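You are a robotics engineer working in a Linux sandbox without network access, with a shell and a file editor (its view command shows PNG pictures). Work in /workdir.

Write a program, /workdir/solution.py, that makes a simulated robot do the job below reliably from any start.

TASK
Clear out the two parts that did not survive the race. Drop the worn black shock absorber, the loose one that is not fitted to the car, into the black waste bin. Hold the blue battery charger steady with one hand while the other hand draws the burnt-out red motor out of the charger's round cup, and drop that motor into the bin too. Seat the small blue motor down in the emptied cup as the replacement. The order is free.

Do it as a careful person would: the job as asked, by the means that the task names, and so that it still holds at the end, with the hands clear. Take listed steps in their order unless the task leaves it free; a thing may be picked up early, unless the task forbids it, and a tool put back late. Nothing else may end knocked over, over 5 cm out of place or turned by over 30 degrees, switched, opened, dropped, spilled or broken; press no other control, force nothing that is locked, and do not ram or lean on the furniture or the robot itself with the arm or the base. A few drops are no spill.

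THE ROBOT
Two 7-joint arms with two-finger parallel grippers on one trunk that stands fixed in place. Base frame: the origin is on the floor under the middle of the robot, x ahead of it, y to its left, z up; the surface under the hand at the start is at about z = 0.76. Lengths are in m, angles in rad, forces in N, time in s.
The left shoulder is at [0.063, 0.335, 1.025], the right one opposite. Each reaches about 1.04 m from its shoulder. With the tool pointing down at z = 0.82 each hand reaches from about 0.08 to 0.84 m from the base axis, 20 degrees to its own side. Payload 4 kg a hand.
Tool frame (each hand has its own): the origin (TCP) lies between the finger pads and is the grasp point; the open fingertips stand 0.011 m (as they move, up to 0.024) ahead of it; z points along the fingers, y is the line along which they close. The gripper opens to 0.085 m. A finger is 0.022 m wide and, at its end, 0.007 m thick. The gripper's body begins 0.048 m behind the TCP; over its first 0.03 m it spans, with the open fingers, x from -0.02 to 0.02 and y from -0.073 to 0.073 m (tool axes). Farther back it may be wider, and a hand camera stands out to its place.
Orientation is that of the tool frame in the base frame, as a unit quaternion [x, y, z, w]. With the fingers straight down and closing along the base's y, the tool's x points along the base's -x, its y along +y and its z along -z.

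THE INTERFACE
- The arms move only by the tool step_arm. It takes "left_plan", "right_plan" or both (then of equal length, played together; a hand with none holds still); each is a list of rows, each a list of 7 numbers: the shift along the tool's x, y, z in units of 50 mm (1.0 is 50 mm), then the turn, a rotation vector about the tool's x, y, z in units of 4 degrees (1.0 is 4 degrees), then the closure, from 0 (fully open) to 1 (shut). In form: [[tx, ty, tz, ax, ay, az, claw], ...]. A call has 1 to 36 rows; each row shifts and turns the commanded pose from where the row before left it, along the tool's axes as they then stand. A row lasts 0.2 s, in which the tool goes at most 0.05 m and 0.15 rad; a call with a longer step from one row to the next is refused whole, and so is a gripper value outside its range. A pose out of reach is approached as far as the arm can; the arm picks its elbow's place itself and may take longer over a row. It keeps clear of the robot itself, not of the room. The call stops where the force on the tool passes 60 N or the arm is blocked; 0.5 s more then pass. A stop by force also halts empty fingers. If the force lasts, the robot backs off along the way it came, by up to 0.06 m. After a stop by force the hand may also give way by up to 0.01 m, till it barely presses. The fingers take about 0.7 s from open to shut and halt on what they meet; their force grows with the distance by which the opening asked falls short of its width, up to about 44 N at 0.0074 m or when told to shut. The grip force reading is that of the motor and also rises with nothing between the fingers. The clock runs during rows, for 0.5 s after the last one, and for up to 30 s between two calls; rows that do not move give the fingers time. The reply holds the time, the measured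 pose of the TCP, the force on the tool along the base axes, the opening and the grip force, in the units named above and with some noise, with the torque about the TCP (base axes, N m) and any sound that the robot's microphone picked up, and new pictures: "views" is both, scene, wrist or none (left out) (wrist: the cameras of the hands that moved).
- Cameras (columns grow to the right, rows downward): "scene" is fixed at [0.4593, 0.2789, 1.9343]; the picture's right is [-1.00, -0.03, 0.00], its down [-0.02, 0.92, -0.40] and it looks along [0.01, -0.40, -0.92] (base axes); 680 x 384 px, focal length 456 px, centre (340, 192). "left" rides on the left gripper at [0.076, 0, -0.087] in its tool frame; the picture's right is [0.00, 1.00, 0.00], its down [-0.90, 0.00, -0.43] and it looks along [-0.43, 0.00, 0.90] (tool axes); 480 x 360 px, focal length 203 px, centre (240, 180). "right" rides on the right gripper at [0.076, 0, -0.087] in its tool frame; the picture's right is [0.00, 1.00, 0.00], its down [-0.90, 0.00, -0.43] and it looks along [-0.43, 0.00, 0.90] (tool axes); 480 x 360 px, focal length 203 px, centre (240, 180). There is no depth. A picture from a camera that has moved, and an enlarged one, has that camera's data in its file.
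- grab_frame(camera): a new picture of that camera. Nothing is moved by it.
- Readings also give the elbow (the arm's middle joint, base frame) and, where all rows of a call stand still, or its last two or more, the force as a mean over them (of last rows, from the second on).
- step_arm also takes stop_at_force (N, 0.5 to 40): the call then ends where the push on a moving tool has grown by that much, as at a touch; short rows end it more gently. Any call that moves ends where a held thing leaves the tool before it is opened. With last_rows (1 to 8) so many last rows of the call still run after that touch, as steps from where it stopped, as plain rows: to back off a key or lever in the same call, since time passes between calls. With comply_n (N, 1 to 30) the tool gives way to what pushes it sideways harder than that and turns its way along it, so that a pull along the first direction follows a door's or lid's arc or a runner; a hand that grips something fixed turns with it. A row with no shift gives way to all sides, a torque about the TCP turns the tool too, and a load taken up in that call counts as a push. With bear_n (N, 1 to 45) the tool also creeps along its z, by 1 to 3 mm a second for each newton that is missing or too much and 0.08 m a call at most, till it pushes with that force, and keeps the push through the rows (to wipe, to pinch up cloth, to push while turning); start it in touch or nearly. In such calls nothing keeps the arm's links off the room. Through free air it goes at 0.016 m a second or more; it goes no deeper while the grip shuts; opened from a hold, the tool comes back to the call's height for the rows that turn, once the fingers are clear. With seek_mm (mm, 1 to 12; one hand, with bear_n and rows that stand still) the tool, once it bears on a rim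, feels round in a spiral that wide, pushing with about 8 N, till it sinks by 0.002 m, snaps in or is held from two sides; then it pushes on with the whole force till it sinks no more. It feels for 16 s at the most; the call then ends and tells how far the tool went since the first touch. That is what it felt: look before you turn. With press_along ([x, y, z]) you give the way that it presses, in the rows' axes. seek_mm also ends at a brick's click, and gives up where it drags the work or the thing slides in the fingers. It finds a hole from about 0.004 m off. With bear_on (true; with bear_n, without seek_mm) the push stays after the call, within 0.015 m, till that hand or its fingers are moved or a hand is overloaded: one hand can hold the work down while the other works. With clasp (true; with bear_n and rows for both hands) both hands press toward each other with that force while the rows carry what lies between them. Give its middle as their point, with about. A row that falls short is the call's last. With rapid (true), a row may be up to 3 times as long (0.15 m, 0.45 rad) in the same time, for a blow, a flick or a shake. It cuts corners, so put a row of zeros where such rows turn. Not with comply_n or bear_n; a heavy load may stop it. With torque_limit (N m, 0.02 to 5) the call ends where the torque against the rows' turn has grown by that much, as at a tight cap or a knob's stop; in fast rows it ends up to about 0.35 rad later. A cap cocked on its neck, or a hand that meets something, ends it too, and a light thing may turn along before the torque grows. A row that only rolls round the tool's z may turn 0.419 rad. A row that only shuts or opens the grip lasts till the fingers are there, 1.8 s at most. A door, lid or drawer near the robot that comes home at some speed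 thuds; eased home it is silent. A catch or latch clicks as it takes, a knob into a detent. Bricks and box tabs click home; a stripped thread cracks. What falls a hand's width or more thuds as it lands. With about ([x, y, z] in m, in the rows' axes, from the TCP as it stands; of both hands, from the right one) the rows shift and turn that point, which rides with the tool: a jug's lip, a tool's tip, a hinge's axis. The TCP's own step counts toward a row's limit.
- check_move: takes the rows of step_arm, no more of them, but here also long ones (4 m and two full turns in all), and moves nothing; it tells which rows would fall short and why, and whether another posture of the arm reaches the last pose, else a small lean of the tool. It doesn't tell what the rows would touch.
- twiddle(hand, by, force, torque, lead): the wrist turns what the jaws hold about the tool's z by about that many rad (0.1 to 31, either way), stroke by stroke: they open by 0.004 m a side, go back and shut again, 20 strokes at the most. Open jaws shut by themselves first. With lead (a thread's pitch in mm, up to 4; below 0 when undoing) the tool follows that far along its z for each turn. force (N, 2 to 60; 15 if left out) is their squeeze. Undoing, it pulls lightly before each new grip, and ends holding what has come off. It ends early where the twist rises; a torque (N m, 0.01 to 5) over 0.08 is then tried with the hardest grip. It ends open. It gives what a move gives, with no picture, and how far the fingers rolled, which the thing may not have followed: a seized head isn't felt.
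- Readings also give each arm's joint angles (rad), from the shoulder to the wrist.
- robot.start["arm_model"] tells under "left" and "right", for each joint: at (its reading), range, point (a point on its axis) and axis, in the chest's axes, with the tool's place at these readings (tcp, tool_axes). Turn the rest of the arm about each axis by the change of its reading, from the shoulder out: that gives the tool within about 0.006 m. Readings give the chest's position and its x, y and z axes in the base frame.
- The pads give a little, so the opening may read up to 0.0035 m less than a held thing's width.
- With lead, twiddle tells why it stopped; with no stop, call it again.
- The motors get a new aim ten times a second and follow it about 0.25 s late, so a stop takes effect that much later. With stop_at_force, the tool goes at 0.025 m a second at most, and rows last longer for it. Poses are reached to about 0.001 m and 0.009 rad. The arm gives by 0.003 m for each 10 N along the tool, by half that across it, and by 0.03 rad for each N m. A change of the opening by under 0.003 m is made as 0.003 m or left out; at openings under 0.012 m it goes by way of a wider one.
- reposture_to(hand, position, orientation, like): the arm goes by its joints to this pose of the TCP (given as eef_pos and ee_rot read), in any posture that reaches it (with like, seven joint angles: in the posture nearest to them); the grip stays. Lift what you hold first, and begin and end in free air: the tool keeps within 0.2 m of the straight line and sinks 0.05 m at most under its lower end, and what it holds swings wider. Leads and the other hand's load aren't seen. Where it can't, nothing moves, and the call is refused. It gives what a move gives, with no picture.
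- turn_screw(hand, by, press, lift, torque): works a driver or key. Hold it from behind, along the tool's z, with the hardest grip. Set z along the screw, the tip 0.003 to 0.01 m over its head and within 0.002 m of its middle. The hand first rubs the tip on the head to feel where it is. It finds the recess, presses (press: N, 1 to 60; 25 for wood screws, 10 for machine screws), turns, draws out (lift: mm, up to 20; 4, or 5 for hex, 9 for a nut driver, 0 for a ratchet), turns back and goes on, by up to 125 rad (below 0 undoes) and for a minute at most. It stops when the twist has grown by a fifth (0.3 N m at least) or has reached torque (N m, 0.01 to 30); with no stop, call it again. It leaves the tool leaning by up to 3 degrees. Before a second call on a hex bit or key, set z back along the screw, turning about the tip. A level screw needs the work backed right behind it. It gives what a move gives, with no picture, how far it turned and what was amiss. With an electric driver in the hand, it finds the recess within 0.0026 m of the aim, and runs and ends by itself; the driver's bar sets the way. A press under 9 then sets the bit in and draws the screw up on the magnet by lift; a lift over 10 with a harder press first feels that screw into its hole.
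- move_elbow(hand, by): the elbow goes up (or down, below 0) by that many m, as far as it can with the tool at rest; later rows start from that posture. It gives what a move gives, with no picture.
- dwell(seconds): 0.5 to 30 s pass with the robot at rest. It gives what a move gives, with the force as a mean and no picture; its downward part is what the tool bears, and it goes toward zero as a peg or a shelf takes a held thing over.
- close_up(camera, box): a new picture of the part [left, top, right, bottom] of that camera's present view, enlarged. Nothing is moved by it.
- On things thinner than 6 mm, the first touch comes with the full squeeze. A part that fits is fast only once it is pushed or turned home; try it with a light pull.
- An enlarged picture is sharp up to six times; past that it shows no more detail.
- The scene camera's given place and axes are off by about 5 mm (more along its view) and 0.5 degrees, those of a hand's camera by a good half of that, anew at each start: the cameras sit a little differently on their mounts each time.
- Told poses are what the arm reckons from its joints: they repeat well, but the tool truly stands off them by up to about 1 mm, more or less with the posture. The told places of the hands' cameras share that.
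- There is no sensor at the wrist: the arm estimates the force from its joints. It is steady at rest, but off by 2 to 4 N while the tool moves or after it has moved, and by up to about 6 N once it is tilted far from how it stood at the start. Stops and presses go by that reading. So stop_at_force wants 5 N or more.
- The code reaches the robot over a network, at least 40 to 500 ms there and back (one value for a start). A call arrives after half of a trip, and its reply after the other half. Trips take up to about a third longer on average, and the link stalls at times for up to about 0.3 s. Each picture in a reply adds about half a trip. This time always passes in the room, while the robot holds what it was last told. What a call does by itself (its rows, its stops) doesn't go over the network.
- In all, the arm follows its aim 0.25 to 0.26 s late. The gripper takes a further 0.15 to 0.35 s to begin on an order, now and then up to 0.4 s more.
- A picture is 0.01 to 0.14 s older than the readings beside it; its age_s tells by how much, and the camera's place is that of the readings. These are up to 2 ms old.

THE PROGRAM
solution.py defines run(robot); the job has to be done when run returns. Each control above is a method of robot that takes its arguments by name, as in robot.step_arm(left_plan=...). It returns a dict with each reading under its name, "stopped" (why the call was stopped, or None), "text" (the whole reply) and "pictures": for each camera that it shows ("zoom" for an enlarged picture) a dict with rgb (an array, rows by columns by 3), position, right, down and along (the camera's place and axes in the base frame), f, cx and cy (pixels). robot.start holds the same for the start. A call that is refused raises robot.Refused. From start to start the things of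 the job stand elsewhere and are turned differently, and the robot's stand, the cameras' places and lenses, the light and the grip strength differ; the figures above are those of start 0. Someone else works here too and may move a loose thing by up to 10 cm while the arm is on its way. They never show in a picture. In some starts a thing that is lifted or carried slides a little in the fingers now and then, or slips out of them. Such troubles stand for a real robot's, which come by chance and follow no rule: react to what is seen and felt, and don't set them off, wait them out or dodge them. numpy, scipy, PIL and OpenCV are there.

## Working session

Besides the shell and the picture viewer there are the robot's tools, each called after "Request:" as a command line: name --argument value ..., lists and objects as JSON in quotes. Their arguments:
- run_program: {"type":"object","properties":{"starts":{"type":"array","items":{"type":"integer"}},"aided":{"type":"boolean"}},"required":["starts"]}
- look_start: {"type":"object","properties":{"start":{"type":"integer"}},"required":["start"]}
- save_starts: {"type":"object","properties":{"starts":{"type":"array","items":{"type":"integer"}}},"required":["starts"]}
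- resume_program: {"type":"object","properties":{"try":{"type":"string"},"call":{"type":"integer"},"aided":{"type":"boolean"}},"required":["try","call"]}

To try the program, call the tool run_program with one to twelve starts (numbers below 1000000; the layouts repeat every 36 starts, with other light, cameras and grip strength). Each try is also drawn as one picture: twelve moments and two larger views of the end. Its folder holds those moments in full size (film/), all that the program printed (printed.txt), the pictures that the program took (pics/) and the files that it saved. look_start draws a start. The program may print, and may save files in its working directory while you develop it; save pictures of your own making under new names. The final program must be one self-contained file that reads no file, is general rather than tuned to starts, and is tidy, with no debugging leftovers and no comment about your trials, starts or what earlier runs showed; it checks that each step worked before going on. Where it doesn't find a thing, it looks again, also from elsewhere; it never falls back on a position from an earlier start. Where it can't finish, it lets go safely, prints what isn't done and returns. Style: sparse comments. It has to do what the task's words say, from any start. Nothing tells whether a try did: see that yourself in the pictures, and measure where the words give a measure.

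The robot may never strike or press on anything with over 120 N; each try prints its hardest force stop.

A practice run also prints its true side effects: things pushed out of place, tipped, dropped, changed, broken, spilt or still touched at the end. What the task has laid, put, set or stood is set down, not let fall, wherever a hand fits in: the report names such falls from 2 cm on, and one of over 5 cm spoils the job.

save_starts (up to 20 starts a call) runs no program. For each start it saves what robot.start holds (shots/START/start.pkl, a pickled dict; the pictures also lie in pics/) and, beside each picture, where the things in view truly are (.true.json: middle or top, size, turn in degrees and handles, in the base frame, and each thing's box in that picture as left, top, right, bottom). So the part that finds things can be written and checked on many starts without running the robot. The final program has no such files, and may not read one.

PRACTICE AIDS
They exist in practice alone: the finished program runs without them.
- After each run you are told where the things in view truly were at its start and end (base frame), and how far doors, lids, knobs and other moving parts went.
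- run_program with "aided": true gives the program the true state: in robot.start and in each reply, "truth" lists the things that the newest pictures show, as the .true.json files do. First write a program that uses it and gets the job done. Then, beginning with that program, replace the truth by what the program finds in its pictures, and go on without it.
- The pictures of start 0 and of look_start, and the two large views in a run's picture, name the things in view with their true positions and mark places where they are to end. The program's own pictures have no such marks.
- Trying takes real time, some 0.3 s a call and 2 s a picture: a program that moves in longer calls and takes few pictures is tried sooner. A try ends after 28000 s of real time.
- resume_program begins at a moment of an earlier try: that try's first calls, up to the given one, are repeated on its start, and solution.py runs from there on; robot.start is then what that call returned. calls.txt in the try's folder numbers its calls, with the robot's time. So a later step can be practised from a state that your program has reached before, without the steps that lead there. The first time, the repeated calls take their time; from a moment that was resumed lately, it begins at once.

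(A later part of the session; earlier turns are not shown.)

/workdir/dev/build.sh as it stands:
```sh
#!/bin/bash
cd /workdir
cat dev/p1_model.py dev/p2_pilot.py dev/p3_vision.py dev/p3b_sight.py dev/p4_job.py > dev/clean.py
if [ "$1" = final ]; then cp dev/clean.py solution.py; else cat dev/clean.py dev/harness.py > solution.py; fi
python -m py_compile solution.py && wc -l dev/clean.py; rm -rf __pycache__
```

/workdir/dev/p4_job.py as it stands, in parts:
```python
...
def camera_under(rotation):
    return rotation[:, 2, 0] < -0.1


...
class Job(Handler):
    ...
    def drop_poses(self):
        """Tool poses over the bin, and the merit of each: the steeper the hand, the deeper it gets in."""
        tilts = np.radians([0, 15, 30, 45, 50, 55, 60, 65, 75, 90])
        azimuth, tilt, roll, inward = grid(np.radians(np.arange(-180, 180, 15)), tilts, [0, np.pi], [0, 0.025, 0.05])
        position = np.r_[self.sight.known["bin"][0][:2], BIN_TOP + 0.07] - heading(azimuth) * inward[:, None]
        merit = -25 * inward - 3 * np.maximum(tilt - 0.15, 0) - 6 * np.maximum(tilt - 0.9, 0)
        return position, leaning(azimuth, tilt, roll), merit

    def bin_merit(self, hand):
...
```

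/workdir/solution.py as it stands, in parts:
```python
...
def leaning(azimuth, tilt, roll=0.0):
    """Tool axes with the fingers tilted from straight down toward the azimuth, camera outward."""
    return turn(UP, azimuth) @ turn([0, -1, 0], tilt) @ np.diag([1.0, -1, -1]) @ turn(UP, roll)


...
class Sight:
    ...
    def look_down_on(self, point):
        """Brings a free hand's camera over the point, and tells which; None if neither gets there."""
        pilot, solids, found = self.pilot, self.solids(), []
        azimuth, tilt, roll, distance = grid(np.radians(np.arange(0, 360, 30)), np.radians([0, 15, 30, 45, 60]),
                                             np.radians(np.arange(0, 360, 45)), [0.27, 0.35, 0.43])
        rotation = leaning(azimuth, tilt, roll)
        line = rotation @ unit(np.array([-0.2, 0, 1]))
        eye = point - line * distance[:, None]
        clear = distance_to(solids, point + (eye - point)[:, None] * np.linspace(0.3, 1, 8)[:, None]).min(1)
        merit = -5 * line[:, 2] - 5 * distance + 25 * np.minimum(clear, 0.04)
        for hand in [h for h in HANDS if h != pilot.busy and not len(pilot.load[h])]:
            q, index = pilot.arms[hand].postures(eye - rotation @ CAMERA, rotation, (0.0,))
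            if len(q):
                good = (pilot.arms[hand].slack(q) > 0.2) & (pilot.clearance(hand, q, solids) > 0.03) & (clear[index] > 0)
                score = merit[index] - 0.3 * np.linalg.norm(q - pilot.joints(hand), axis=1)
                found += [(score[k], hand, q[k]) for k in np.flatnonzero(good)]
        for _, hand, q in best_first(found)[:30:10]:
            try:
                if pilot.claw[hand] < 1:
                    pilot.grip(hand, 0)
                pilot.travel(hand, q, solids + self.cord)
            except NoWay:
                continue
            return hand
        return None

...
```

```bash
cd /workdir; sed -n 305,520p solution.py; sed -n 1305,1470p solution.py
```

```text
class Upset(Trouble):
    """The thing was moved, or has slipped out of the fingers."""


def other(hand):
    return HANDS[hand == "left"]


def between(p0, r0, p1, r1, shares):
    """Poses (pose, step) at these shares of the straight way from one pose to another."""
    p0, p1 = np.broadcast_arrays(np.atleast_2d(p0), np.atleast_2d(p1))
    r0, r1 = (np.array(np.broadcast_to(r, (len(p0), 3, 3))) for r in (r0, r1))
    twist = Rotation.from_matrix(r0.transpose(0, 2, 1) @ r1).as_rotvec()[:, None] * shares[:, None]
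    turned = Rotation.from_rotvec(twist.reshape(-1, 3)).as_matrix().reshape(len(p0), -1, 3, 3)
    return p0[:, None] + (p1 - p0)[:, None] * shares[:, None], r0[:, None] @ turned


def joint_line(a, b):
    return np.linspace(a, b, int(np.max(np.abs(b - a) * [1, 1, 0.8, 0.8, 0.5, 0.5, 0.2]) / 0.025) + 2)


class Pilot:
    """Moves the arms clear of the room and of each other."""

    def __init__(self, robot):
        self.robot, self.state = robot, robot.start
        chest, axes = np.array(self.state["chest position"]), np.array(self.state["chest axes"])
        self.arms = {h: Arm(robot.start["arm_model"][h], chest, axes) for h in HANDS}
        self.aim = {h: self.pose(h) for h in HANDS}
        self.claw = dict.fromkeys(HANDS, 0.0)
        self.load = {h: np.empty((0, 5)) for h in HANDS}
        self.busy = None
        self.trunk = [post(self.arms[h].points[0], 0.045, 1.0) for h in HANDS]
        self.trunk += [post(chest[:2] - [0.08, 0], 0.05, 1.9), post(chest[:2] - [0.03, 0], 0.13, 1.9, 1.58)]
        self.random = np.random.default_rng(0)

    def pose(self, hand):
        return np.array(self.state[hand + "_eef_pos"]), Rotation.from_quat(self.state[hand + "_ee_rot"]).as_matrix()

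    def joints(self, hand):
        return np.array(self.state[hand + "_joint angles"])

    def width(self, hand):
        return float(np.clip(self.state[hand + "_width"], 0, OPEN))

    def force(self, hand):
        return np.array(self.state[hand + "_force"])

    def balls(self, hand):
        return np.vstack([hand_balls(self.width(hand)), self.load[hand]])

    def body(self, hand, q=None):
        return self.arms[hand].body(self.joints(hand) if q is None else q, self.balls(hand))

    def clearance(self, hand, q, solids, balls=None, both=None):
        """Room to spare in each posture. The other arm counts when it is busy, or as told."""
        flat = np.reshape(q, (-1, 7))
        centres, radii, wanted = self.arms[hand].body(flat, self.balls(hand) if balls is None else balls)
        spare = (distance_to(solids, centres) - radii - wanted).min(1)
        spare = np.minimum(spare, (distance_to(self.trunk, centres[:, 8:]) - radii[8:]).min(1) - 0.02)
        if self.busy == other(hand) if both is None else both:
            mate, mate_radii, _ = self.body(other(hand))
            spare = np.minimum(spare, gap_between(centres, radii, mate[0], mate_radii) - 0.012)
        return spare.reshape(np.shape(q)[:-1])

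    def call(self, tool, **arguments):
        try:
            reply = getattr(self.robot, tool)(**arguments)
        except self.robot.Refused as refusal:
            raise NoWay(f"{tool} was refused: {refusal}") from None
        if "left_eef_pos" in reply:
            self.state = reply
        return reply

    def rows(self, hand, positions, rotations, **options):
        """Steps through the poses, a row each. Returns why it stopped early, if it did."""
        for first in range(0, len(positions), 36):
            (p, r), plan = self.aim[hand], []
            for p1, r1 in zip(positions[first:first + 36], rotations[first:first + 36]):
                twist = np.degrees(Rotation.from_matrix(r.T @ r1).as_rotvec()) / 4
                plan.append([float(v) for v in (*(r.T @ (p1 - p) / 0.05), *twist, self.claw[hand])])
                p, r = p1, r1
            stopped = self.call("step_arm", **{hand + "_plan": plan}, views="none", **options)["stopped"]
            adrift = np.linalg.norm(self.pose(hand)[0] - p) > 0.003 and np.linalg.norm(self.force(hand)) < 8
            short = "short" in self.state["text"]
            self.aim[hand] = self.pose(hand) if stopped or short or adrift or "bear_n" in options else (p, r)
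            if stopped:
                return stopped
        return None

    def glide(self, hand, stations, pace=0.03, **options):
        """Straight moves through (position, rotation) stations, eased at their ends."""
        positions, rotations = [], []
        for (p0, r0), (p1, r1) in itertools.pairwise([self.aim[hand], *stations]):
            length = max(np.linalg.norm(p1 - p0) / pace, Rotation.from_matrix(r0.T @ r1).magnitude() / 0.11)
            count = int(1.3 * length) + 1
            shares = np.arange(1, count + 1) / count
            p, r = between(p0, r0, p1, r1, shares - 0.3 * np.sin(2 * np.pi * shares) / (2 * np.pi))
            positions += list(p[0])
            rotations += list(r[0])
        return self.rows(hand, positions, rotations, **options)

    def shift(self, hand, by, pace=0.03, **options):
        return self.glide(hand, [(self.aim[hand][0] + by, self.aim[hand][1])], pace, **options)

    def stay(self, hand, count=1, **options):
        return self.rows(hand, [self.aim[hand][0]] * count, [self.aim[hand][1]] * count, **options)

    def grip(self, hand, width, rise=0.0):
        self.claw[hand], (p, r) = float(1 - width / OPEN), self.aim[hand]
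        positions = [p, p, p + UP * rise] if rise else [p]
        self.rows(hand, positions, [r] * len(positions))
        return self.width(hand)

    def bear(self, hand, force, count=4, **options):
        down = [float(v) for v in self.aim[hand][1].T @ -UP]
        return self.stay(hand, count, bear_n=force, press_along=down, **options)

    def route(self, hand, goal, solids, both):
        """Joint-space corners of a clear way to the goal posture, or None."""
        arm, start = self.arms[hand], self.joints(hand)
        nodes = start + (goal - start) * self.random.uniform(0, 1, (900, 1))
        nodes += self.random.normal(size=nodes.shape) * self.random.uniform(0.05, 0.7, (900, 1))
        nodes[:, 1] -= self.random.uniform(0, 0.4, 900)
        nodes = nodes[arm.slack(nodes) > 0.1]
        room = self.clearance(hand, nodes, solids, both=both)
        ends = self.clearance(hand, [start, goal], solids, both=both)
        for margin in (0.035, 0.015, 0.0):
            corners = np.vstack([start, goal, nodes[room > margin + 0.01][:250]])
            cost = np.linalg.norm((corners[:, None] - corners) * [1, 1, 0.7, 0.7, 0.4, 0.4, 0.2], axis=2) + 0.15
            tried = {}
            for _ in range(120):
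                before = dijkstra(cost, indices=1, return_predecessors=True)[1]
                if before[0] < 0:
                    break
                way = [0]
                while way[-1] != 1:
                    way.append(before[way[-1]])
                for edge in itertools.pairwise(way):
                    if edge not in tried:
                        line = joint_line(*corners[list(edge)])
                        off = np.linalg.norm(line[:, None] - corners[:2], axis=2)
                        wanted = np.minimum(margin, (ends - 0.003 + 0.04 * off).min(1))
                        tried[edge] = np.all(self.clearance(hand, line, solids, both=both) >= wanted)
                    if not tried[edge]:
                        cost[edge] = cost[edge[::-1]] = 0
                        break
                else:
                    return corners[way]
        return None

    def swing(self, hand, a, b, depth=0):
        """Goes from posture a to b by the joints, in halves where that is too wide a move for one call."""
        p, r, _, _ = self.arms[hand].forward(np.linspace(a, b, 15))
        stray = np.linalg.norm(p - np.linspace(p[0], p[-1], 15), axis=1).max()
        if depth == 4 or (stray < 0.1 and p[:, 2].min() > min(p[0, 2], p[-1, 2]) - 0.03):
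            try:
                stopped = self.call("reposture_to", hand=hand, position=p[-1].tolist(), like=b.tolist(),
                                    orientation=Rotation.from_matrix(r[-1]).as_quat().tolist())["stopped"]
            except NoWay:
                if depth == 4:
                    raise
            else:
                self.aim[hand] = self.pose(hand) if stopped else (p[-1], r[-1])
                if stopped:
                    raise Trouble(f"the {hand} arm was stopped: {stopped}")
                return
        self.swing(hand, a, (a + b) / 2, depth + 1)
        self.swing(hand, (a + b) / 2, b, depth + 1)

    def travel(self, hand, goal, solids, then=()):
        """Goes to a posture through free air; the other arm makes way for that and for the postures in then."""
        ahead = np.reshape([goal, *then], (-1, 7))
        way = None
        if self.busy == other(hand) or self.clearance(hand, ahead, solids[:0], both=True).min() > 0.05:
            way = self.route(hand, goal, solids, True)
        if way is None and self.busy is None:
            way = self.route(hand, goal, solids, False)
            if way is not None:
                swept = np.vstack([joint_line(a, b) for a, b in itertools.pairwise(way)] + [ahead])
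                self.make_way(other(hand), swept, solids)
        if way is None:
            raise NoWay(f"there is no clear way for the {hand} arm")
        for a, b in itertools.pairwise(way):
            self.swing(hand, a, b)

    def make_way(self, hand, swept, solids):
        """Parks this arm, if it is in the way of the postures that the other one is going to pass."""
        mate, radii, _ = self.body(other(hand), swept[np.linspace(0, len(swept) - 1, 24).astype(int)])
        mate = mate.reshape(-1, 3), np.tile(radii, 24)
        if gap_between(*self.body(hand)[:2], *mate)[0] < 0.04:
            self.park(hand, solids, mate)

    def park(self, hand, solids, mate=None):
        """Raises the hand beside its shoulder, away from the other arm or from the balls in mate."""
        arm, side = self.arms[hand], 1 if hand == "left" else -1
        if mate is None:
            centres, radii, _ = self.body(other(hand))
            mate = centres[0], radii
        bearing, reach, height, spin, tilt = grid(side * np.radians(np.arange(-20, 121, 20)), [0.28, 0.38], [1.2, 1.3, 1.4],
                                                  np.radians([-120, -60, 0, 60, 120]), [0, 0.6])
        spots = arm.shoulder * [1, 1, 0] + heading(bearing) * (reach + 0.3 * tilt)[:, None] + UP * height[:, None]
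        q, _ = arm.postures(spots, leaning(bearing, tilt, spin), (0.0, -0.6 * side, 0.6 * side))
        room = np.minimum(gap_between(*self.body(hand, q)[:2], *mate), self.clearance(hand, q, solids, both=True))
        merit = 20 * np.minimum(room, 0.12) - np.linalg.norm((q - self.joints(hand)) * 0.5, axis=1)
        good = np.flatnonzero((room > 0.025) & (arm.slack(q) > 0.1))
        for share in np.linspace(0.2, 0.9, 6) if len(good) else ():
            midway = self.joints(hand) + (q[good] - self.joints(hand)) * share
            merit[good] += 25 * np.minimum(self.clearance(hand, midway, solids, both=True), 0)
        for k in good[np.argsort(-merit[good])][:40:8]:
            way = self.route(hand, q[k], solids, True)
            if way is not None:
                for a, b in itertools.pairwise(way):
                    self.swing(hand, a, b)
                return
        raise NoWay(f"the {hand} arm cannot make way")

class Reach:
    """One way for a hand to come to a pose along its fingers."""

    def __init__(self, hand, index, position, rotation, width, trail, merit):
        self.hand, self.index, self.position, self.rotation = hand, index, position, rotation
        self.width, self.trail, self.merit = width, trail, merit
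        self.ready = position - rotation[:, 2] * STAND_OFF


class Handler:
    """Takes, carries and sets down things, one at a time."""

    def __init__(self, robot):
        self.pilot = Pilot(robot)
        self.sight = Sight(self.pilot)
        self.hand = self.held = self.grasp = self.rest = None
        self.failed = []

    def snag(self, position, rotation, balls):
        """How much the hand would brush the charger's cord in each pose, from 0 to 1. Its map is too rough for more."""
        centres = position[..., None, :] + balls[:, :3] @ rotation.swapaxes(-1, -2)
        low, room = centres[..., 2] - balls[:, 3] < 0.89, np.ones(centres.shape[:-1])
        room[low] = distance_to(self.sight.cord, centres[low])
        return ramp((room - balls[:, 3]).min(-1), 0.015, -0.02)

    def reaches(self, hand, position, rotation, width, merit, solids, onward=UP * LIFT, most=40):
        """The best ways to these poses and onward from them, with the postures from the stand-off point on."""
        pilot, arm = self.pilot, self.pilot.arms[hand]
        balls = hand_balls(width)
        centres = position[:, None] + balls[:, :3] @ rotation.transpose(0, 2, 1)
        fits = np.flatnonzero((distance_to(solids, centres) - balls[:, 3] - balls[:, 4]).min(1) > 0)
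        q, index = arm.postures(position[fits], rotation[fits], (-1.0, -0.5, 0.0, 0.5, 1.0))
        good = arm.slack(q) > 0.12
        q, index = q[good], fits[index[good]]
        if not len(q):
            return []
        wide, snag = balls[balls[:, 3] > 0.01], np.zeros(len(position))
        for back in (0, 0.5, 1):
            p, r = position[fits], rotation[fits]
            snag[fits] = np.maximum(snag[fits], self.snag(p - r[:, :, 2] * back * STAND_OFF, r, balls))
        room = pilot.clearance(hand, q, solids, wide)
        score = (merit[index] - 10 * snag[index] + 40 * np.minimum(room, 0.03) + 2 * np.minimum(arm.slack(q), 0.45)
                 - 0.12 * np.linalg.norm(q - pilot.joints(hand), axis=1) - 0.1 * q[:, 2] ** 2)
        for reach in [reach for reach in self.failed if reach.hand == hand]:
            score -= 2 * ((np.linalg.norm(position[index] - reach.position, axis=1) < 0.02)
                          & ((rotation[index] * reach.rotation).sum((1, 2)) > 2.85))
        best = [k for k in np.argsort(-score) if room[k] > 0][:12 * most]
        if not best:
            return []
        q, index, score = q[best], index[best], score[best]
        p, r, shares = position[index], rotation[index], np.linspace(0.2, 1, 5)
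        back, good = arm.follow(q, *between(p, r, p - r[:, :, 2] * STAND_OFF, r, shares))
        good &= (pilot.clearance(hand, back, solids, balls).min(1) > 0) & (arm.slack(back).min(1) > 0.08)
        on, free = arm.follow(q, *between(p, r, p + onward, r, shares))
        good &= free & (pilot.clearance(hand, on, solids, wide).min(1) > 0) & (arm.slack(on).min(1) > 0.05)
        trail = np.concatenate([back[:, ::-1], q[:, None], on], 1)
        picks = np.flatnonzero(good)
        picks = picks[np.sort(np.unique(index[picks], return_index=True)[1])][:most]
        return [Reach(hand, index[k], p[k], r[k], width, trail[k], score[k]) for k in picks]

    def is_at(self, reach):
        p, r = self.pilot.aim[reach.hand]
        return np.linalg.norm(p - reach.ready) < 0.04 and (r * reach.rotation).sum() > 2.85

    def come_to(self, reach):
        pilot, hand = self.pilot, reach.hand
        if abs(pilot.width(hand) - reach.width) > 0.003:
            pilot.grip(hand, reach.width)
        if not self.is_at(reach) or np.abs(pilot.joints(hand) - reach.trail[0]).max() > 0.15:
            pilot.travel(hand, reach.trail[0], self.sight.solids() + self.sight.cord, reach.trail[1:])
        pilot.glide(hand, [(reach.ready, reach.rotation)])

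    def close_in(self, name, plan):
        """Goes to the stand-off point of the best reach, looks from there and plans anew until the plan holds."""
        looker = None
        for _ in range(8):
            self.sight.need(name)
            reaches = looker and plan((looker,)) or plan(HANDS)
            if not reaches and name in self.sight.glimpsed:
                self.sight.search(name)
                continue
            if not reaches:
                raise NoWay(f"no hand can get at the {NAMES[name]}")
            reach = max(reaches, key=lambda r: r.merit + 0.5 * self.is_at(r))
            holds = reach.hand == looker and self.is_at(reach)
            try:
                self.come_to(reach)
            except NoWay:
                self.failed.append(reach)
                looker = None
                continue
            if holds:
                return reach
            looker = reach.hand
            self.sight.inspect(name, looker)
        raise Trouble(f"the hand does not get to the {NAMES[name]}")

    def pinch(self, name, reach, thinnest, thickest, rise=0.0):
        """Goes in, watching that the thing stays where it is, and grips; or else backs out."""
        pilot, hand = self.pilot, reach.hand
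        for way_left in (0.04, 0.0):
            goal = reach.position - reach.rotation[:, 2] * way_left
            if self.sight.has_moved(name, hand):
                pilot.glide(hand, [(reach.ready, reach.rotation)])
                self.sight.inspect(name, hand)
                raise Upset(f"the {NAMES[name]} was moved")
            pilot.glide(hand, [(goal, reach.rotation)], 0.02, stop_at_force=9)
            if np.linalg.norm(pilot.pose(hand)[0] - goal) > 0.005:
                break
        else:
            if thinnest < pilot.grip(hand, 0, rise) < thickest:
                return
        self.failed.append(reach)
        self.back_out(reach)
        raise Trouble(f"the grip missed the {NAMES[name]}")

    def back_out(self, reach, rise=0.0):
        pilot, hand = self.pilot, reach.hand
        pilot.grip(hand, reach.width)
        if rise:
            pilot.shift(hand, UP * rise)
        p, r = pilot.aim[hand]
        for _ in range(2):
            if not pilot.glide(hand, [(p - r[:, 2] * STAND_OFF, r)], 0.02):
                break

    def take(self, name, reach):
        pilot, hand = self.pilot, reach.hand
        by_ends = abs(reach.rotation[:, 1] @ self.sight.known[name][1][:, 2]) > 0.9
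        widths = (0.035, 0.07) if by_ends else (0.009, 0.025) if name == "shock" else (0.031, 0.039)
        rise = 0.0 if pilot.busy else 0.008  # the fingertips are not to rest on the bench
        self.pinch(name, reach, *widths, rise)
        (p, r), (base, turned) = pilot.aim[hand], self.sight.known.pop(name)
        base, turned = (base + UP * rise - p) @ r, r.T @ turned
        if not by_ends:
            # The fingers draw the thing to their middle and square to them.
            base[1], turned = 0, Rotation.align_vectors([turned[:, 2] * [1, 0, 1]], [turned[:, 2]])[0].as_matrix() @ turned
        self.hand, self.held, self.rest = hand, name, r @ turned
        self.set_grasp((base, turned))
        self.failed.append(reach)
        self.check_hold(pilot.shift(hand, UP * (LIFT - rise), 0.012))
        self.failed.pop()

    def opening(self):
        return min(max(self.pilot.width(self.hand) + 0.016, 0.04), OPEN)

    def set_grasp(self, grasp):
        """Notes the held thing's pose in the tool frame."""
        along, radius = ((-0.024, 0, 0.024), 0.01) if self.held == "shock" else ((0.012, 0.035), 0.021)
        self.grasp = grasp
        self.pilot.load[self.hand] = np.array([[*(grasp[0] + grasp[1][:, 2] * s), radius, 0.002] for s in along])

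    def let_go(self):
        self.pilot.load[self.hand] = np.empty((0, 5))
        self.hand = self.held = None

    def check_hold(self, stopped=None):
        pilot, hand, name = self.pilot, self.hand, self.held
        if stopped:
            pilot.stay(hand, 4)
        if pilot.width(hand) < 0.0015:
            self.let_go()
            self.sight.lost[name] = pilot.pose(hand)[0]
            pilot.call("dwell", seconds=2)
            raise Upset(f"the {NAMES[name]} slipped out of the fingers")
```

```bash
cd /workdir; python - <<'E'
p='dev/p4_job.py'; s=open(p).read()
old='''        merit = -25 * inward - 3 * np.maximum(tilt - 0.15, 0) - 6 * np.maximum(tilt - 0.9, 0)
        return position, leaning(azimuth, tilt, roll), merit
'''
new='''        rotation = leaning(azimuth, tilt, roll)
        merit = -25 * inward - 3 * np.maximum(tilt - 0.15, 0) - 6 * np.maximum(tilt - 0.9, 0)
        return position, rotation, merit - 2.5 * (camera_under(rotation) & (tilt > 0.4))
'''
assert old in s; open(p,'w').write(s.replace(old,new))
E
dev/build.sh final; diff solution.py dev/final_072.py
```

```text
1919 dev/clean.py
1587d1586
<         rotation = leaning(azimuth, tilt, roll)
1589c1588
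<         return position, rotation, merit - 2.5 * (camera_under(rotation) & (tilt > 0.4))
---
>         return position, leaning(azimuth, tilt, roll), merit
```

Request:
run_program --starts '[911789,912185,912221,912212]'

```text
start 911789: the program ran to its end; ended at 183 s after 103 calls; force stops 0; side effects: none; picture: runs/073_start911789/film.png
truly, at the start (base frame, m): shock absorber middle [0.516, 0.128, 0.781], turned 90.0 degrees; waste bin middle [0.957, 0.159, 0.895], turned -30.0 degrees; battery charger middle [0.7, -0.08, 0.79], turned 90.0 degrees; electric motor middle [0.722, -0.025, 0.829], turned 90.0 degrees; electric motor middle [0.369, -0.178, 0.8], turned -167.0 degrees; charger motor cup top [0.722, -0.025, 0.802], turned 90.0 degrees; upper washers drawer middle [0.42, -0.269, 1.008], slid to 0.0 (shut 0.0, open 0.125); upper wheel nuts drawer middle [0.42, -0.366, 1.008], slid to 0.0 (shut 0.0, open 0.125); lower washers drawer middle [0.42, -0.269, 0.935], slid to 0.0 (shut 0.0, open 0.125); lower wheel nuts drawer middle [0.42, -0.366, 0.935], slid to 0.0 (shut 0.0, open 0.125); drive pins drawer middle [0.42, -0.463, 1.008], slid to 0.0 (shut 0.0, open 0.125); upper bearings drawer middle [0.42, -0.269, 0.862], slid to 0.0 (shut 0.0, open 0.125); hex driver middle [0.373, 0.083, 0.849], turned 85.0 degrees; hex driver middle [0.371, 0.062, 0.849], turned 85.0 degrees; hex driver middle [0.37, 0.042, 0.849], turned 85.0 degrees; shocks drawer middle [0.42, -0.463, 0.935], slid to 0.0 (shut 0.0, open 0.125)
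truly, at the end (base frame, m): shock absorber middle [0.952, 0.074, 0.772], turned 157.0 degrees; waste bin middle [0.954, 0.15, 0.895], turned -31.0 degrees; battery charger middle [0.7, -0.08, 0.79], turned 90.0 degrees; electric motor middle [0.992, 0.173, 0.782], turned -104.0 degrees; electric motor middle [0.721, -0.026, 0.829], turned -102.0 degrees; charger motor cup top [0.722, -0.025, 0.802], turned 90.0 degrees; upper wheel nuts drawer middle [0.42, -0.366, 1.008], slid to 0.0 (shut 0.0, open 0.125); upper washers drawer middle [0.42, -0.269, 1.008], slid to 0.0 (shut 0.0, open 0.125); drive pins drawer middle [0.42, -0.463, 1.008], slid to 0.0 (shut 0.0, open 0.125); lower wheel nuts drawer middle [0.42, -0.366, 0.935], slid to 0.0 (shut 0.0, open 0.125); upper screws drawer middle [0.42, -0.56, 1.008], slid to 0.0 (shut 0.0, open 0.125); lower washers drawer middle [0.42, -0.269, 0.935], slid to 0.0 (shut 0.0, open 0.125); shocks drawer middle [0.42, -0.463, 0.935], slid to 0.0 (shut 0.0, open 0.125)
truly, parts that move: upper washers drawer slides from 0 (shut) to 125 (open) mm: 0 at the start, 0 to 0 on the way, 0 at the end; upper wheel nuts drawer slides from 0 (shut) to 125 (open) mm: 0 at the start, 0 to 0 on the way, 0 at the end; lower washers drawer slides from 0 (shut) to 125 (open) mm: 0 at the start, 0 to 0 on the way, 0 at the end; lower wheel nuts drawer slides from 0 (shut) to 125 (open) mm: 0 at the start, 0 to 0 on the way, 0 at the end; drive pins drawer slides from 0 (shut) to 125 (open) mm: 0 at the start, 0 to 0 on the way, 0 at the end; upper bearings drawer slides from 0 (shut) to 125 (open) mm: 0 at the start, 0 to 0 on the way, 0 at the end; shocks drawer slides from 0 (shut) to 125 (open) mm: 0 at the start, 0 to 0 on the way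, 0 at the end; motor shaft turns from 0 (shut) to 360 (open) degrees: 0 at the start, 0 to 0.9 on the way, -0 at the end
Done: the shock absorber and the red motor are in the bin, and the blue motor is in the cup.

start 912185: the program ran to its end; ended at 213 s after 100 calls; force stops 0; side effects: none; picture: runs/073_start912185/film.png
truly, at the start (base frame, m): shock absorber middle [0.516, 0.128, 0.781], turned 90.0 degrees; waste bin middle [0.957, 0.159, 0.895], turned -30.0 degrees; battery charger middle [0.7, -0.08, 0.79], turned 90.0 degrees; electric motor middle [0.722, -0.025, 0.829], turned 90.0 degrees; electric motor middle [0.369, -0.178, 0.8], turned -167.0 degrees; charger motor cup top [0.722, -0.025, 0.802], turned 90.0 degrees; upper washers drawer middle [0.42, -0.269, 1.008], slid to 0.0 (shut 0.0, open 0.125); upper wheel nuts drawer middle [0.42, -0.366, 1.008], slid to 0.0 (shut 0.0, open 0.125); lower washers drawer middle [0.42, -0.269, 0.935], slid to 0.0 (shut 0.0, open 0.125); lower wheel nuts drawer middle [0.42, -0.366, 0.935], slid to 0.0 (shut 0.0, open 0.125); drive pins drawer middle [0.42, -0.463, 1.008], slid to 0.0 (shut 0.0, open 0.125); upper bearings drawer middle [0.42, -0.269, 0.862], slid to 0.0 (shut 0.0, open 0.125); hex driver middle [0.373, 0.083, 0.849], turned 85.0 degrees; hex driver middle [0.371, 0.062, 0.849], turned 85.0 degrees; hex driver middle [0.363, -0.039, 0.849], turned 85.0 degrees; upper spur gears drawer middle [0.42, -0.366, 0.862], slid to 0.0 (shut 0.0, open 0.125)
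truly, at the end (base frame, m): shock absorber middle [0.984, 0.116, 0.772], turned 133.0 degrees; waste bin middle [0.957, 0.145, 0.895], turned -31.0 degrees; battery charger middle [0.7, -0.08, 0.79], turned 90.0 degrees; electric motor middle [0.975, 0.19, 0.782], turned 178.0 degrees; electric motor middle [0.723, -0.026, 0.829], turned -92.0 degrees; charger motor cup top [0.722, -0.025, 0.802], turned 90.0 degrees; upper washers drawer middle [0.42, -0.269, 1.008], slid to 0.0 (shut 0.0, open 0.125); upper wheel nuts drawer middle [0.42, -0.366, 1.008], slid to 0.0 (shut 0.0, open 0.125); lower washers drawer middle [0.42, -0.269, 0.935], slid to 0.0 (shut 0.0, open 0.125)
truly, parts that move: upper washers drawer slides from 0 (shut) to 125 (open) mm: 0 at the start, 0 to 0 on the way, 0 at the end; upper wheel nuts drawer slides from 0 (shut) to 125 (open) mm: 0 at the start, 0 to 0 on the way, 0 at the end; lower washers drawer slides from 0 (shut) to 125 (open) mm: 0 at the start, 0 to 0 on the way, 0 at the end; lower wheel nuts drawer slides from 0 (shut) to 125 (open) mm: 0 at the start, 0 to 0 on the way, 0 at the end; drive pins drawer slides from 0 (shut) to 125 (open) mm: 0 at the start, 0 to 0 on the way, 0 at the end; upper bearings drawer slides from 0 (shut) to 125 (open) mm: 0 at the start, 0 to 0 on the way, 0 at the end; upper spur gears drawer slides from 0 (shut) to 125 (open) mm: 0 at the start, 0 to 0 on the way, 0 at the end; motor shaft turns from 0 (shut) to 360 (open) degrees: 0 at the start, 0 to 0.7 on the way, 0 at the end
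Done: the shock absorber and the red motor are in the bin, and the blue motor is in the cup.

start 912221: the program ran to its end; ended at 263 s after 115 calls; force stops 0; side effects: none; picture: runs/073_start912221/film.png
truly, at the start (base frame, m): shock absorber middle [0.516, 0.128, 0.781], turned 90.0 degrees; waste bin middle [0.957, 0.159, 0.895], turned -30.0 degrees; battery charger middle [0.7, -0.08, 0.79], turned 90.0 degrees; electric motor middle [0.722, -0.025, 0.829], turned 90.0 degrees; electric motor middle [0.369, -0.178, 0.8], turned -167.0 degrees; charger motor cup top [0.722, -0.025, 0.802], turned 90.0 degrees; upper washers drawer middle [0.42, -0.269, 1.008], slid to 0.0 (shut 0.0, open 0.125); lower washers drawer middle [0.42, -0.269, 0.935], slid to 0.0 (shut 0.0, open 0.125); upper wheel nuts drawer middle [0.42, -0.366, 1.008], slid to 0.0 (shut 0.0, open 0.125); lower wheel nuts drawer middle [0.42, -0.366, 0.935], slid to 0.0 (shut 0.0, open 0.125); upper bearings drawer middle [0.42, -0.269, 0.862], slid to 0.0 (shut 0.0, open 0.125); hex driver middle [0.363, -0.039, 0.849], turned 85.0 degrees; hex driver middle [0.373, 0.083, 0.849], turned 85.0 degrees; hex driver middle [0.365, -0.019, 0.849], turned 85.0 degrees; hex driver middle [0.371, 0.062, 0.849], turned 85.0 degrees; hex driver middle [0.367, 0.001, 0.849], turned 85.0 degrees
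truly, at the end (base frame, m): shock absorber middle [0.968, 0.121, 0.772], turned 37.0 degrees; waste bin middle [0.957, 0.158, 0.895], turned -30.0 degrees; battery charger middle [0.7, -0.08, 0.79], turned 90.0 degrees; electric motor middle [0.941, 0.163, 0.782], turned -81.0 degrees; electric motor middle [0.721, -0.025, 0.829], turned 72.0 degrees; charger motor cup top [0.722, -0.025, 0.802], turned 90.0 degrees; upper washers drawer middle [0.42, -0.269, 1.008], slid to 0.0 (shut 0.0, open 0.125); upper wheel nuts drawer middle [0.42, -0.366, 1.008], slid to 0.0 (shut 0.0, open 0.125); lower washers drawer middle [0.42, -0.269, 0.935], slid to 0.0 (shut 0.0, open 0.125)
truly, parts that move: upper washers drawer slides from 0 (shut) to 125 (open) mm: 0 at the start, 0 to 0 on the way, 0 at the end; lower washers drawer slides from 0 (shut) to 125 (open) mm: 0 at the start, 0 to 0 on the way, 0 at the end; upper wheel nuts drawer slides from 0 (shut) to 125 (open) mm: 0 at the start, 0 to 0 on the way, 0 at the end; lower wheel nuts drawer slides from 0 (shut) to 125 (open) mm: 0 at the start, 0 to 0 on the way, 0 at the end; upper bearings drawer slides from 0 (shut) to 125 (open) mm: 0 at the start, 0 to 0 on the way, 0 at the end; charger mode dial turns from 0 (shut) to 120 (open) degrees: 0 at the start, 0 to 0 on the way, 0 at the end; charger start key slides from 0 (shut) to 2 (open) mm: -0 at the start, -0 to -0 on the way, -0 at the end; motor shaft turns from 0 (shut) to 360 (open) degrees: 0 at the start, 0 to 0.7 on the way, -0 at the end
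Done: the shock absorber and the red motor are in the bin, and the blue motor is in the cup.

start 912212: the program ran to its end; ended at 219 s after 107 calls; force stops 0; side effects: none; picture: runs/073_start912212/film.png
truly, at the start (base frame, m): shock absorber middle [0.516, 0.028, 0.781], turned 90.0 degrees; waste bin middle [0.947, 0.228, 0.895], turned -104.0 degrees; battery charger middle [0.749, -0.161, 0.79], turned 135.0 degrees; electric motor middle [0.726, -0.107, 0.829], turned 135.0 degrees; electric motor middle [0.408, -0.275, 0.8], turned 28.0 degrees; charger motor cup top [0.726, -0.107, 0.802], turned 135.0 degrees; upper washers drawer middle [0.42, -0.369, 1.008], slid to 0.0 (shut 0.0, open 0.125); lower washers drawer middle [0.42, -0.369, 0.935], slid to 0.0 (shut 0.0, open 0.125); hex driver middle [0.363, -0.139, 0.849], turned 86.0 degrees; hex driver middle [0.365, -0.119, 0.849], turned 86.0 degrees; hex driver middle [0.367, -0.099, 0.849], turned 86.0 degrees; hex driver middle [0.368, -0.078, 0.849], turned 86.0 degrees; hex driver middle [0.37, -0.058, 0.849], turned 86.0 degrees; hex driver middle [0.371, -0.038, 0.849], turned 86.0 degrees; tool stand middle [0.369, -0.08, 0.861], turned 90.0 degrees; upper bearings drawer middle [0.42, -0.369, 0.862], slid to 0.0 (shut 0.0, open 0.125)
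truly, at the end (base frame, m): waste bin middle [0.945, 0.23, 0.895], turned -104.0 degrees; battery charger middle [0.749, -0.161, 0.79], turned 135.0 degrees; electric motor middle [0.918, 0.297, 0.782], turned 102.0 degrees; electric motor middle [0.726, -0.107, 0.829], turned 153.0 degrees; charger motor cup top [0.726, -0.107, 0.802], turned 135.0 degrees; upper washers drawer middle [0.42, -0.369, 1.008], slid to 0.0 (shut 0.0, open 0.125); lower washers drawer middle [0.42, -0.369, 0.935], slid to 0.0 (shut 0.0, open 0.125); lower wheel nuts drawer middle [0.42, -0.466, 0.935], slid to 0.0 (shut 0.0, open 0.125); upper bearings drawer middle [0.42, -0.369, 0.862], slid to 0.0 (shut 0.0, open 0.125); shocks drawer middle [0.42, -0.563, 0.935], slid to 0.0 (shut 0.0, open 0.125); upper spur gears drawer middle [0.42, -0.466, 0.862], slid to 0.0 (shut 0.0, open 0.125); battery pack middle [0.682, -0.42, 0.771], turned 98.0 degrees; motor shaft middle [0.726, -0.107, 0.836], turned to -0.0 degrees (shut 0.0, open 360.0)
truly, parts that move: upper washers drawer slides from 0 (shut) to 125 (open) mm: 0 at the start, 0 to 0 on the way, 0 at the end; lower washers drawer slides from 0 (shut) to 125 (open) mm: 0 at the start, 0 to 0 on the way, 0 at the end; upper bearings drawer slides from 0 (shut) to 125 (open) mm: 0 at the start, 0 to 0 on the way, 0 at the end; charger mode dial turns from 0 (shut) to 120 (open) degrees: 0 at the start, 0 to 0 on the way, 0 at the end; charger start key slides from 0 (shut) to 2 (open) mm: -0 at the start, -0 to -0 on the way, -0 at the end; motor shaft turns from 0 (shut) to 360 (open) degrees: -0 at the start, -10 to -0 on the way, -0 at the end; front right car wheel turns from 0 (shut) to 360 (open) degrees: -0 at the start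, -0 to -0 on the way, -0 at the end; right steering hub turns from -18 (shut) to 18 (open) degrees: -0 at the start, -0 to -0 on the way, -0 at the end
Done: the shock absorber and the red motor are in the bin, and the blue motor is in the cup.
```

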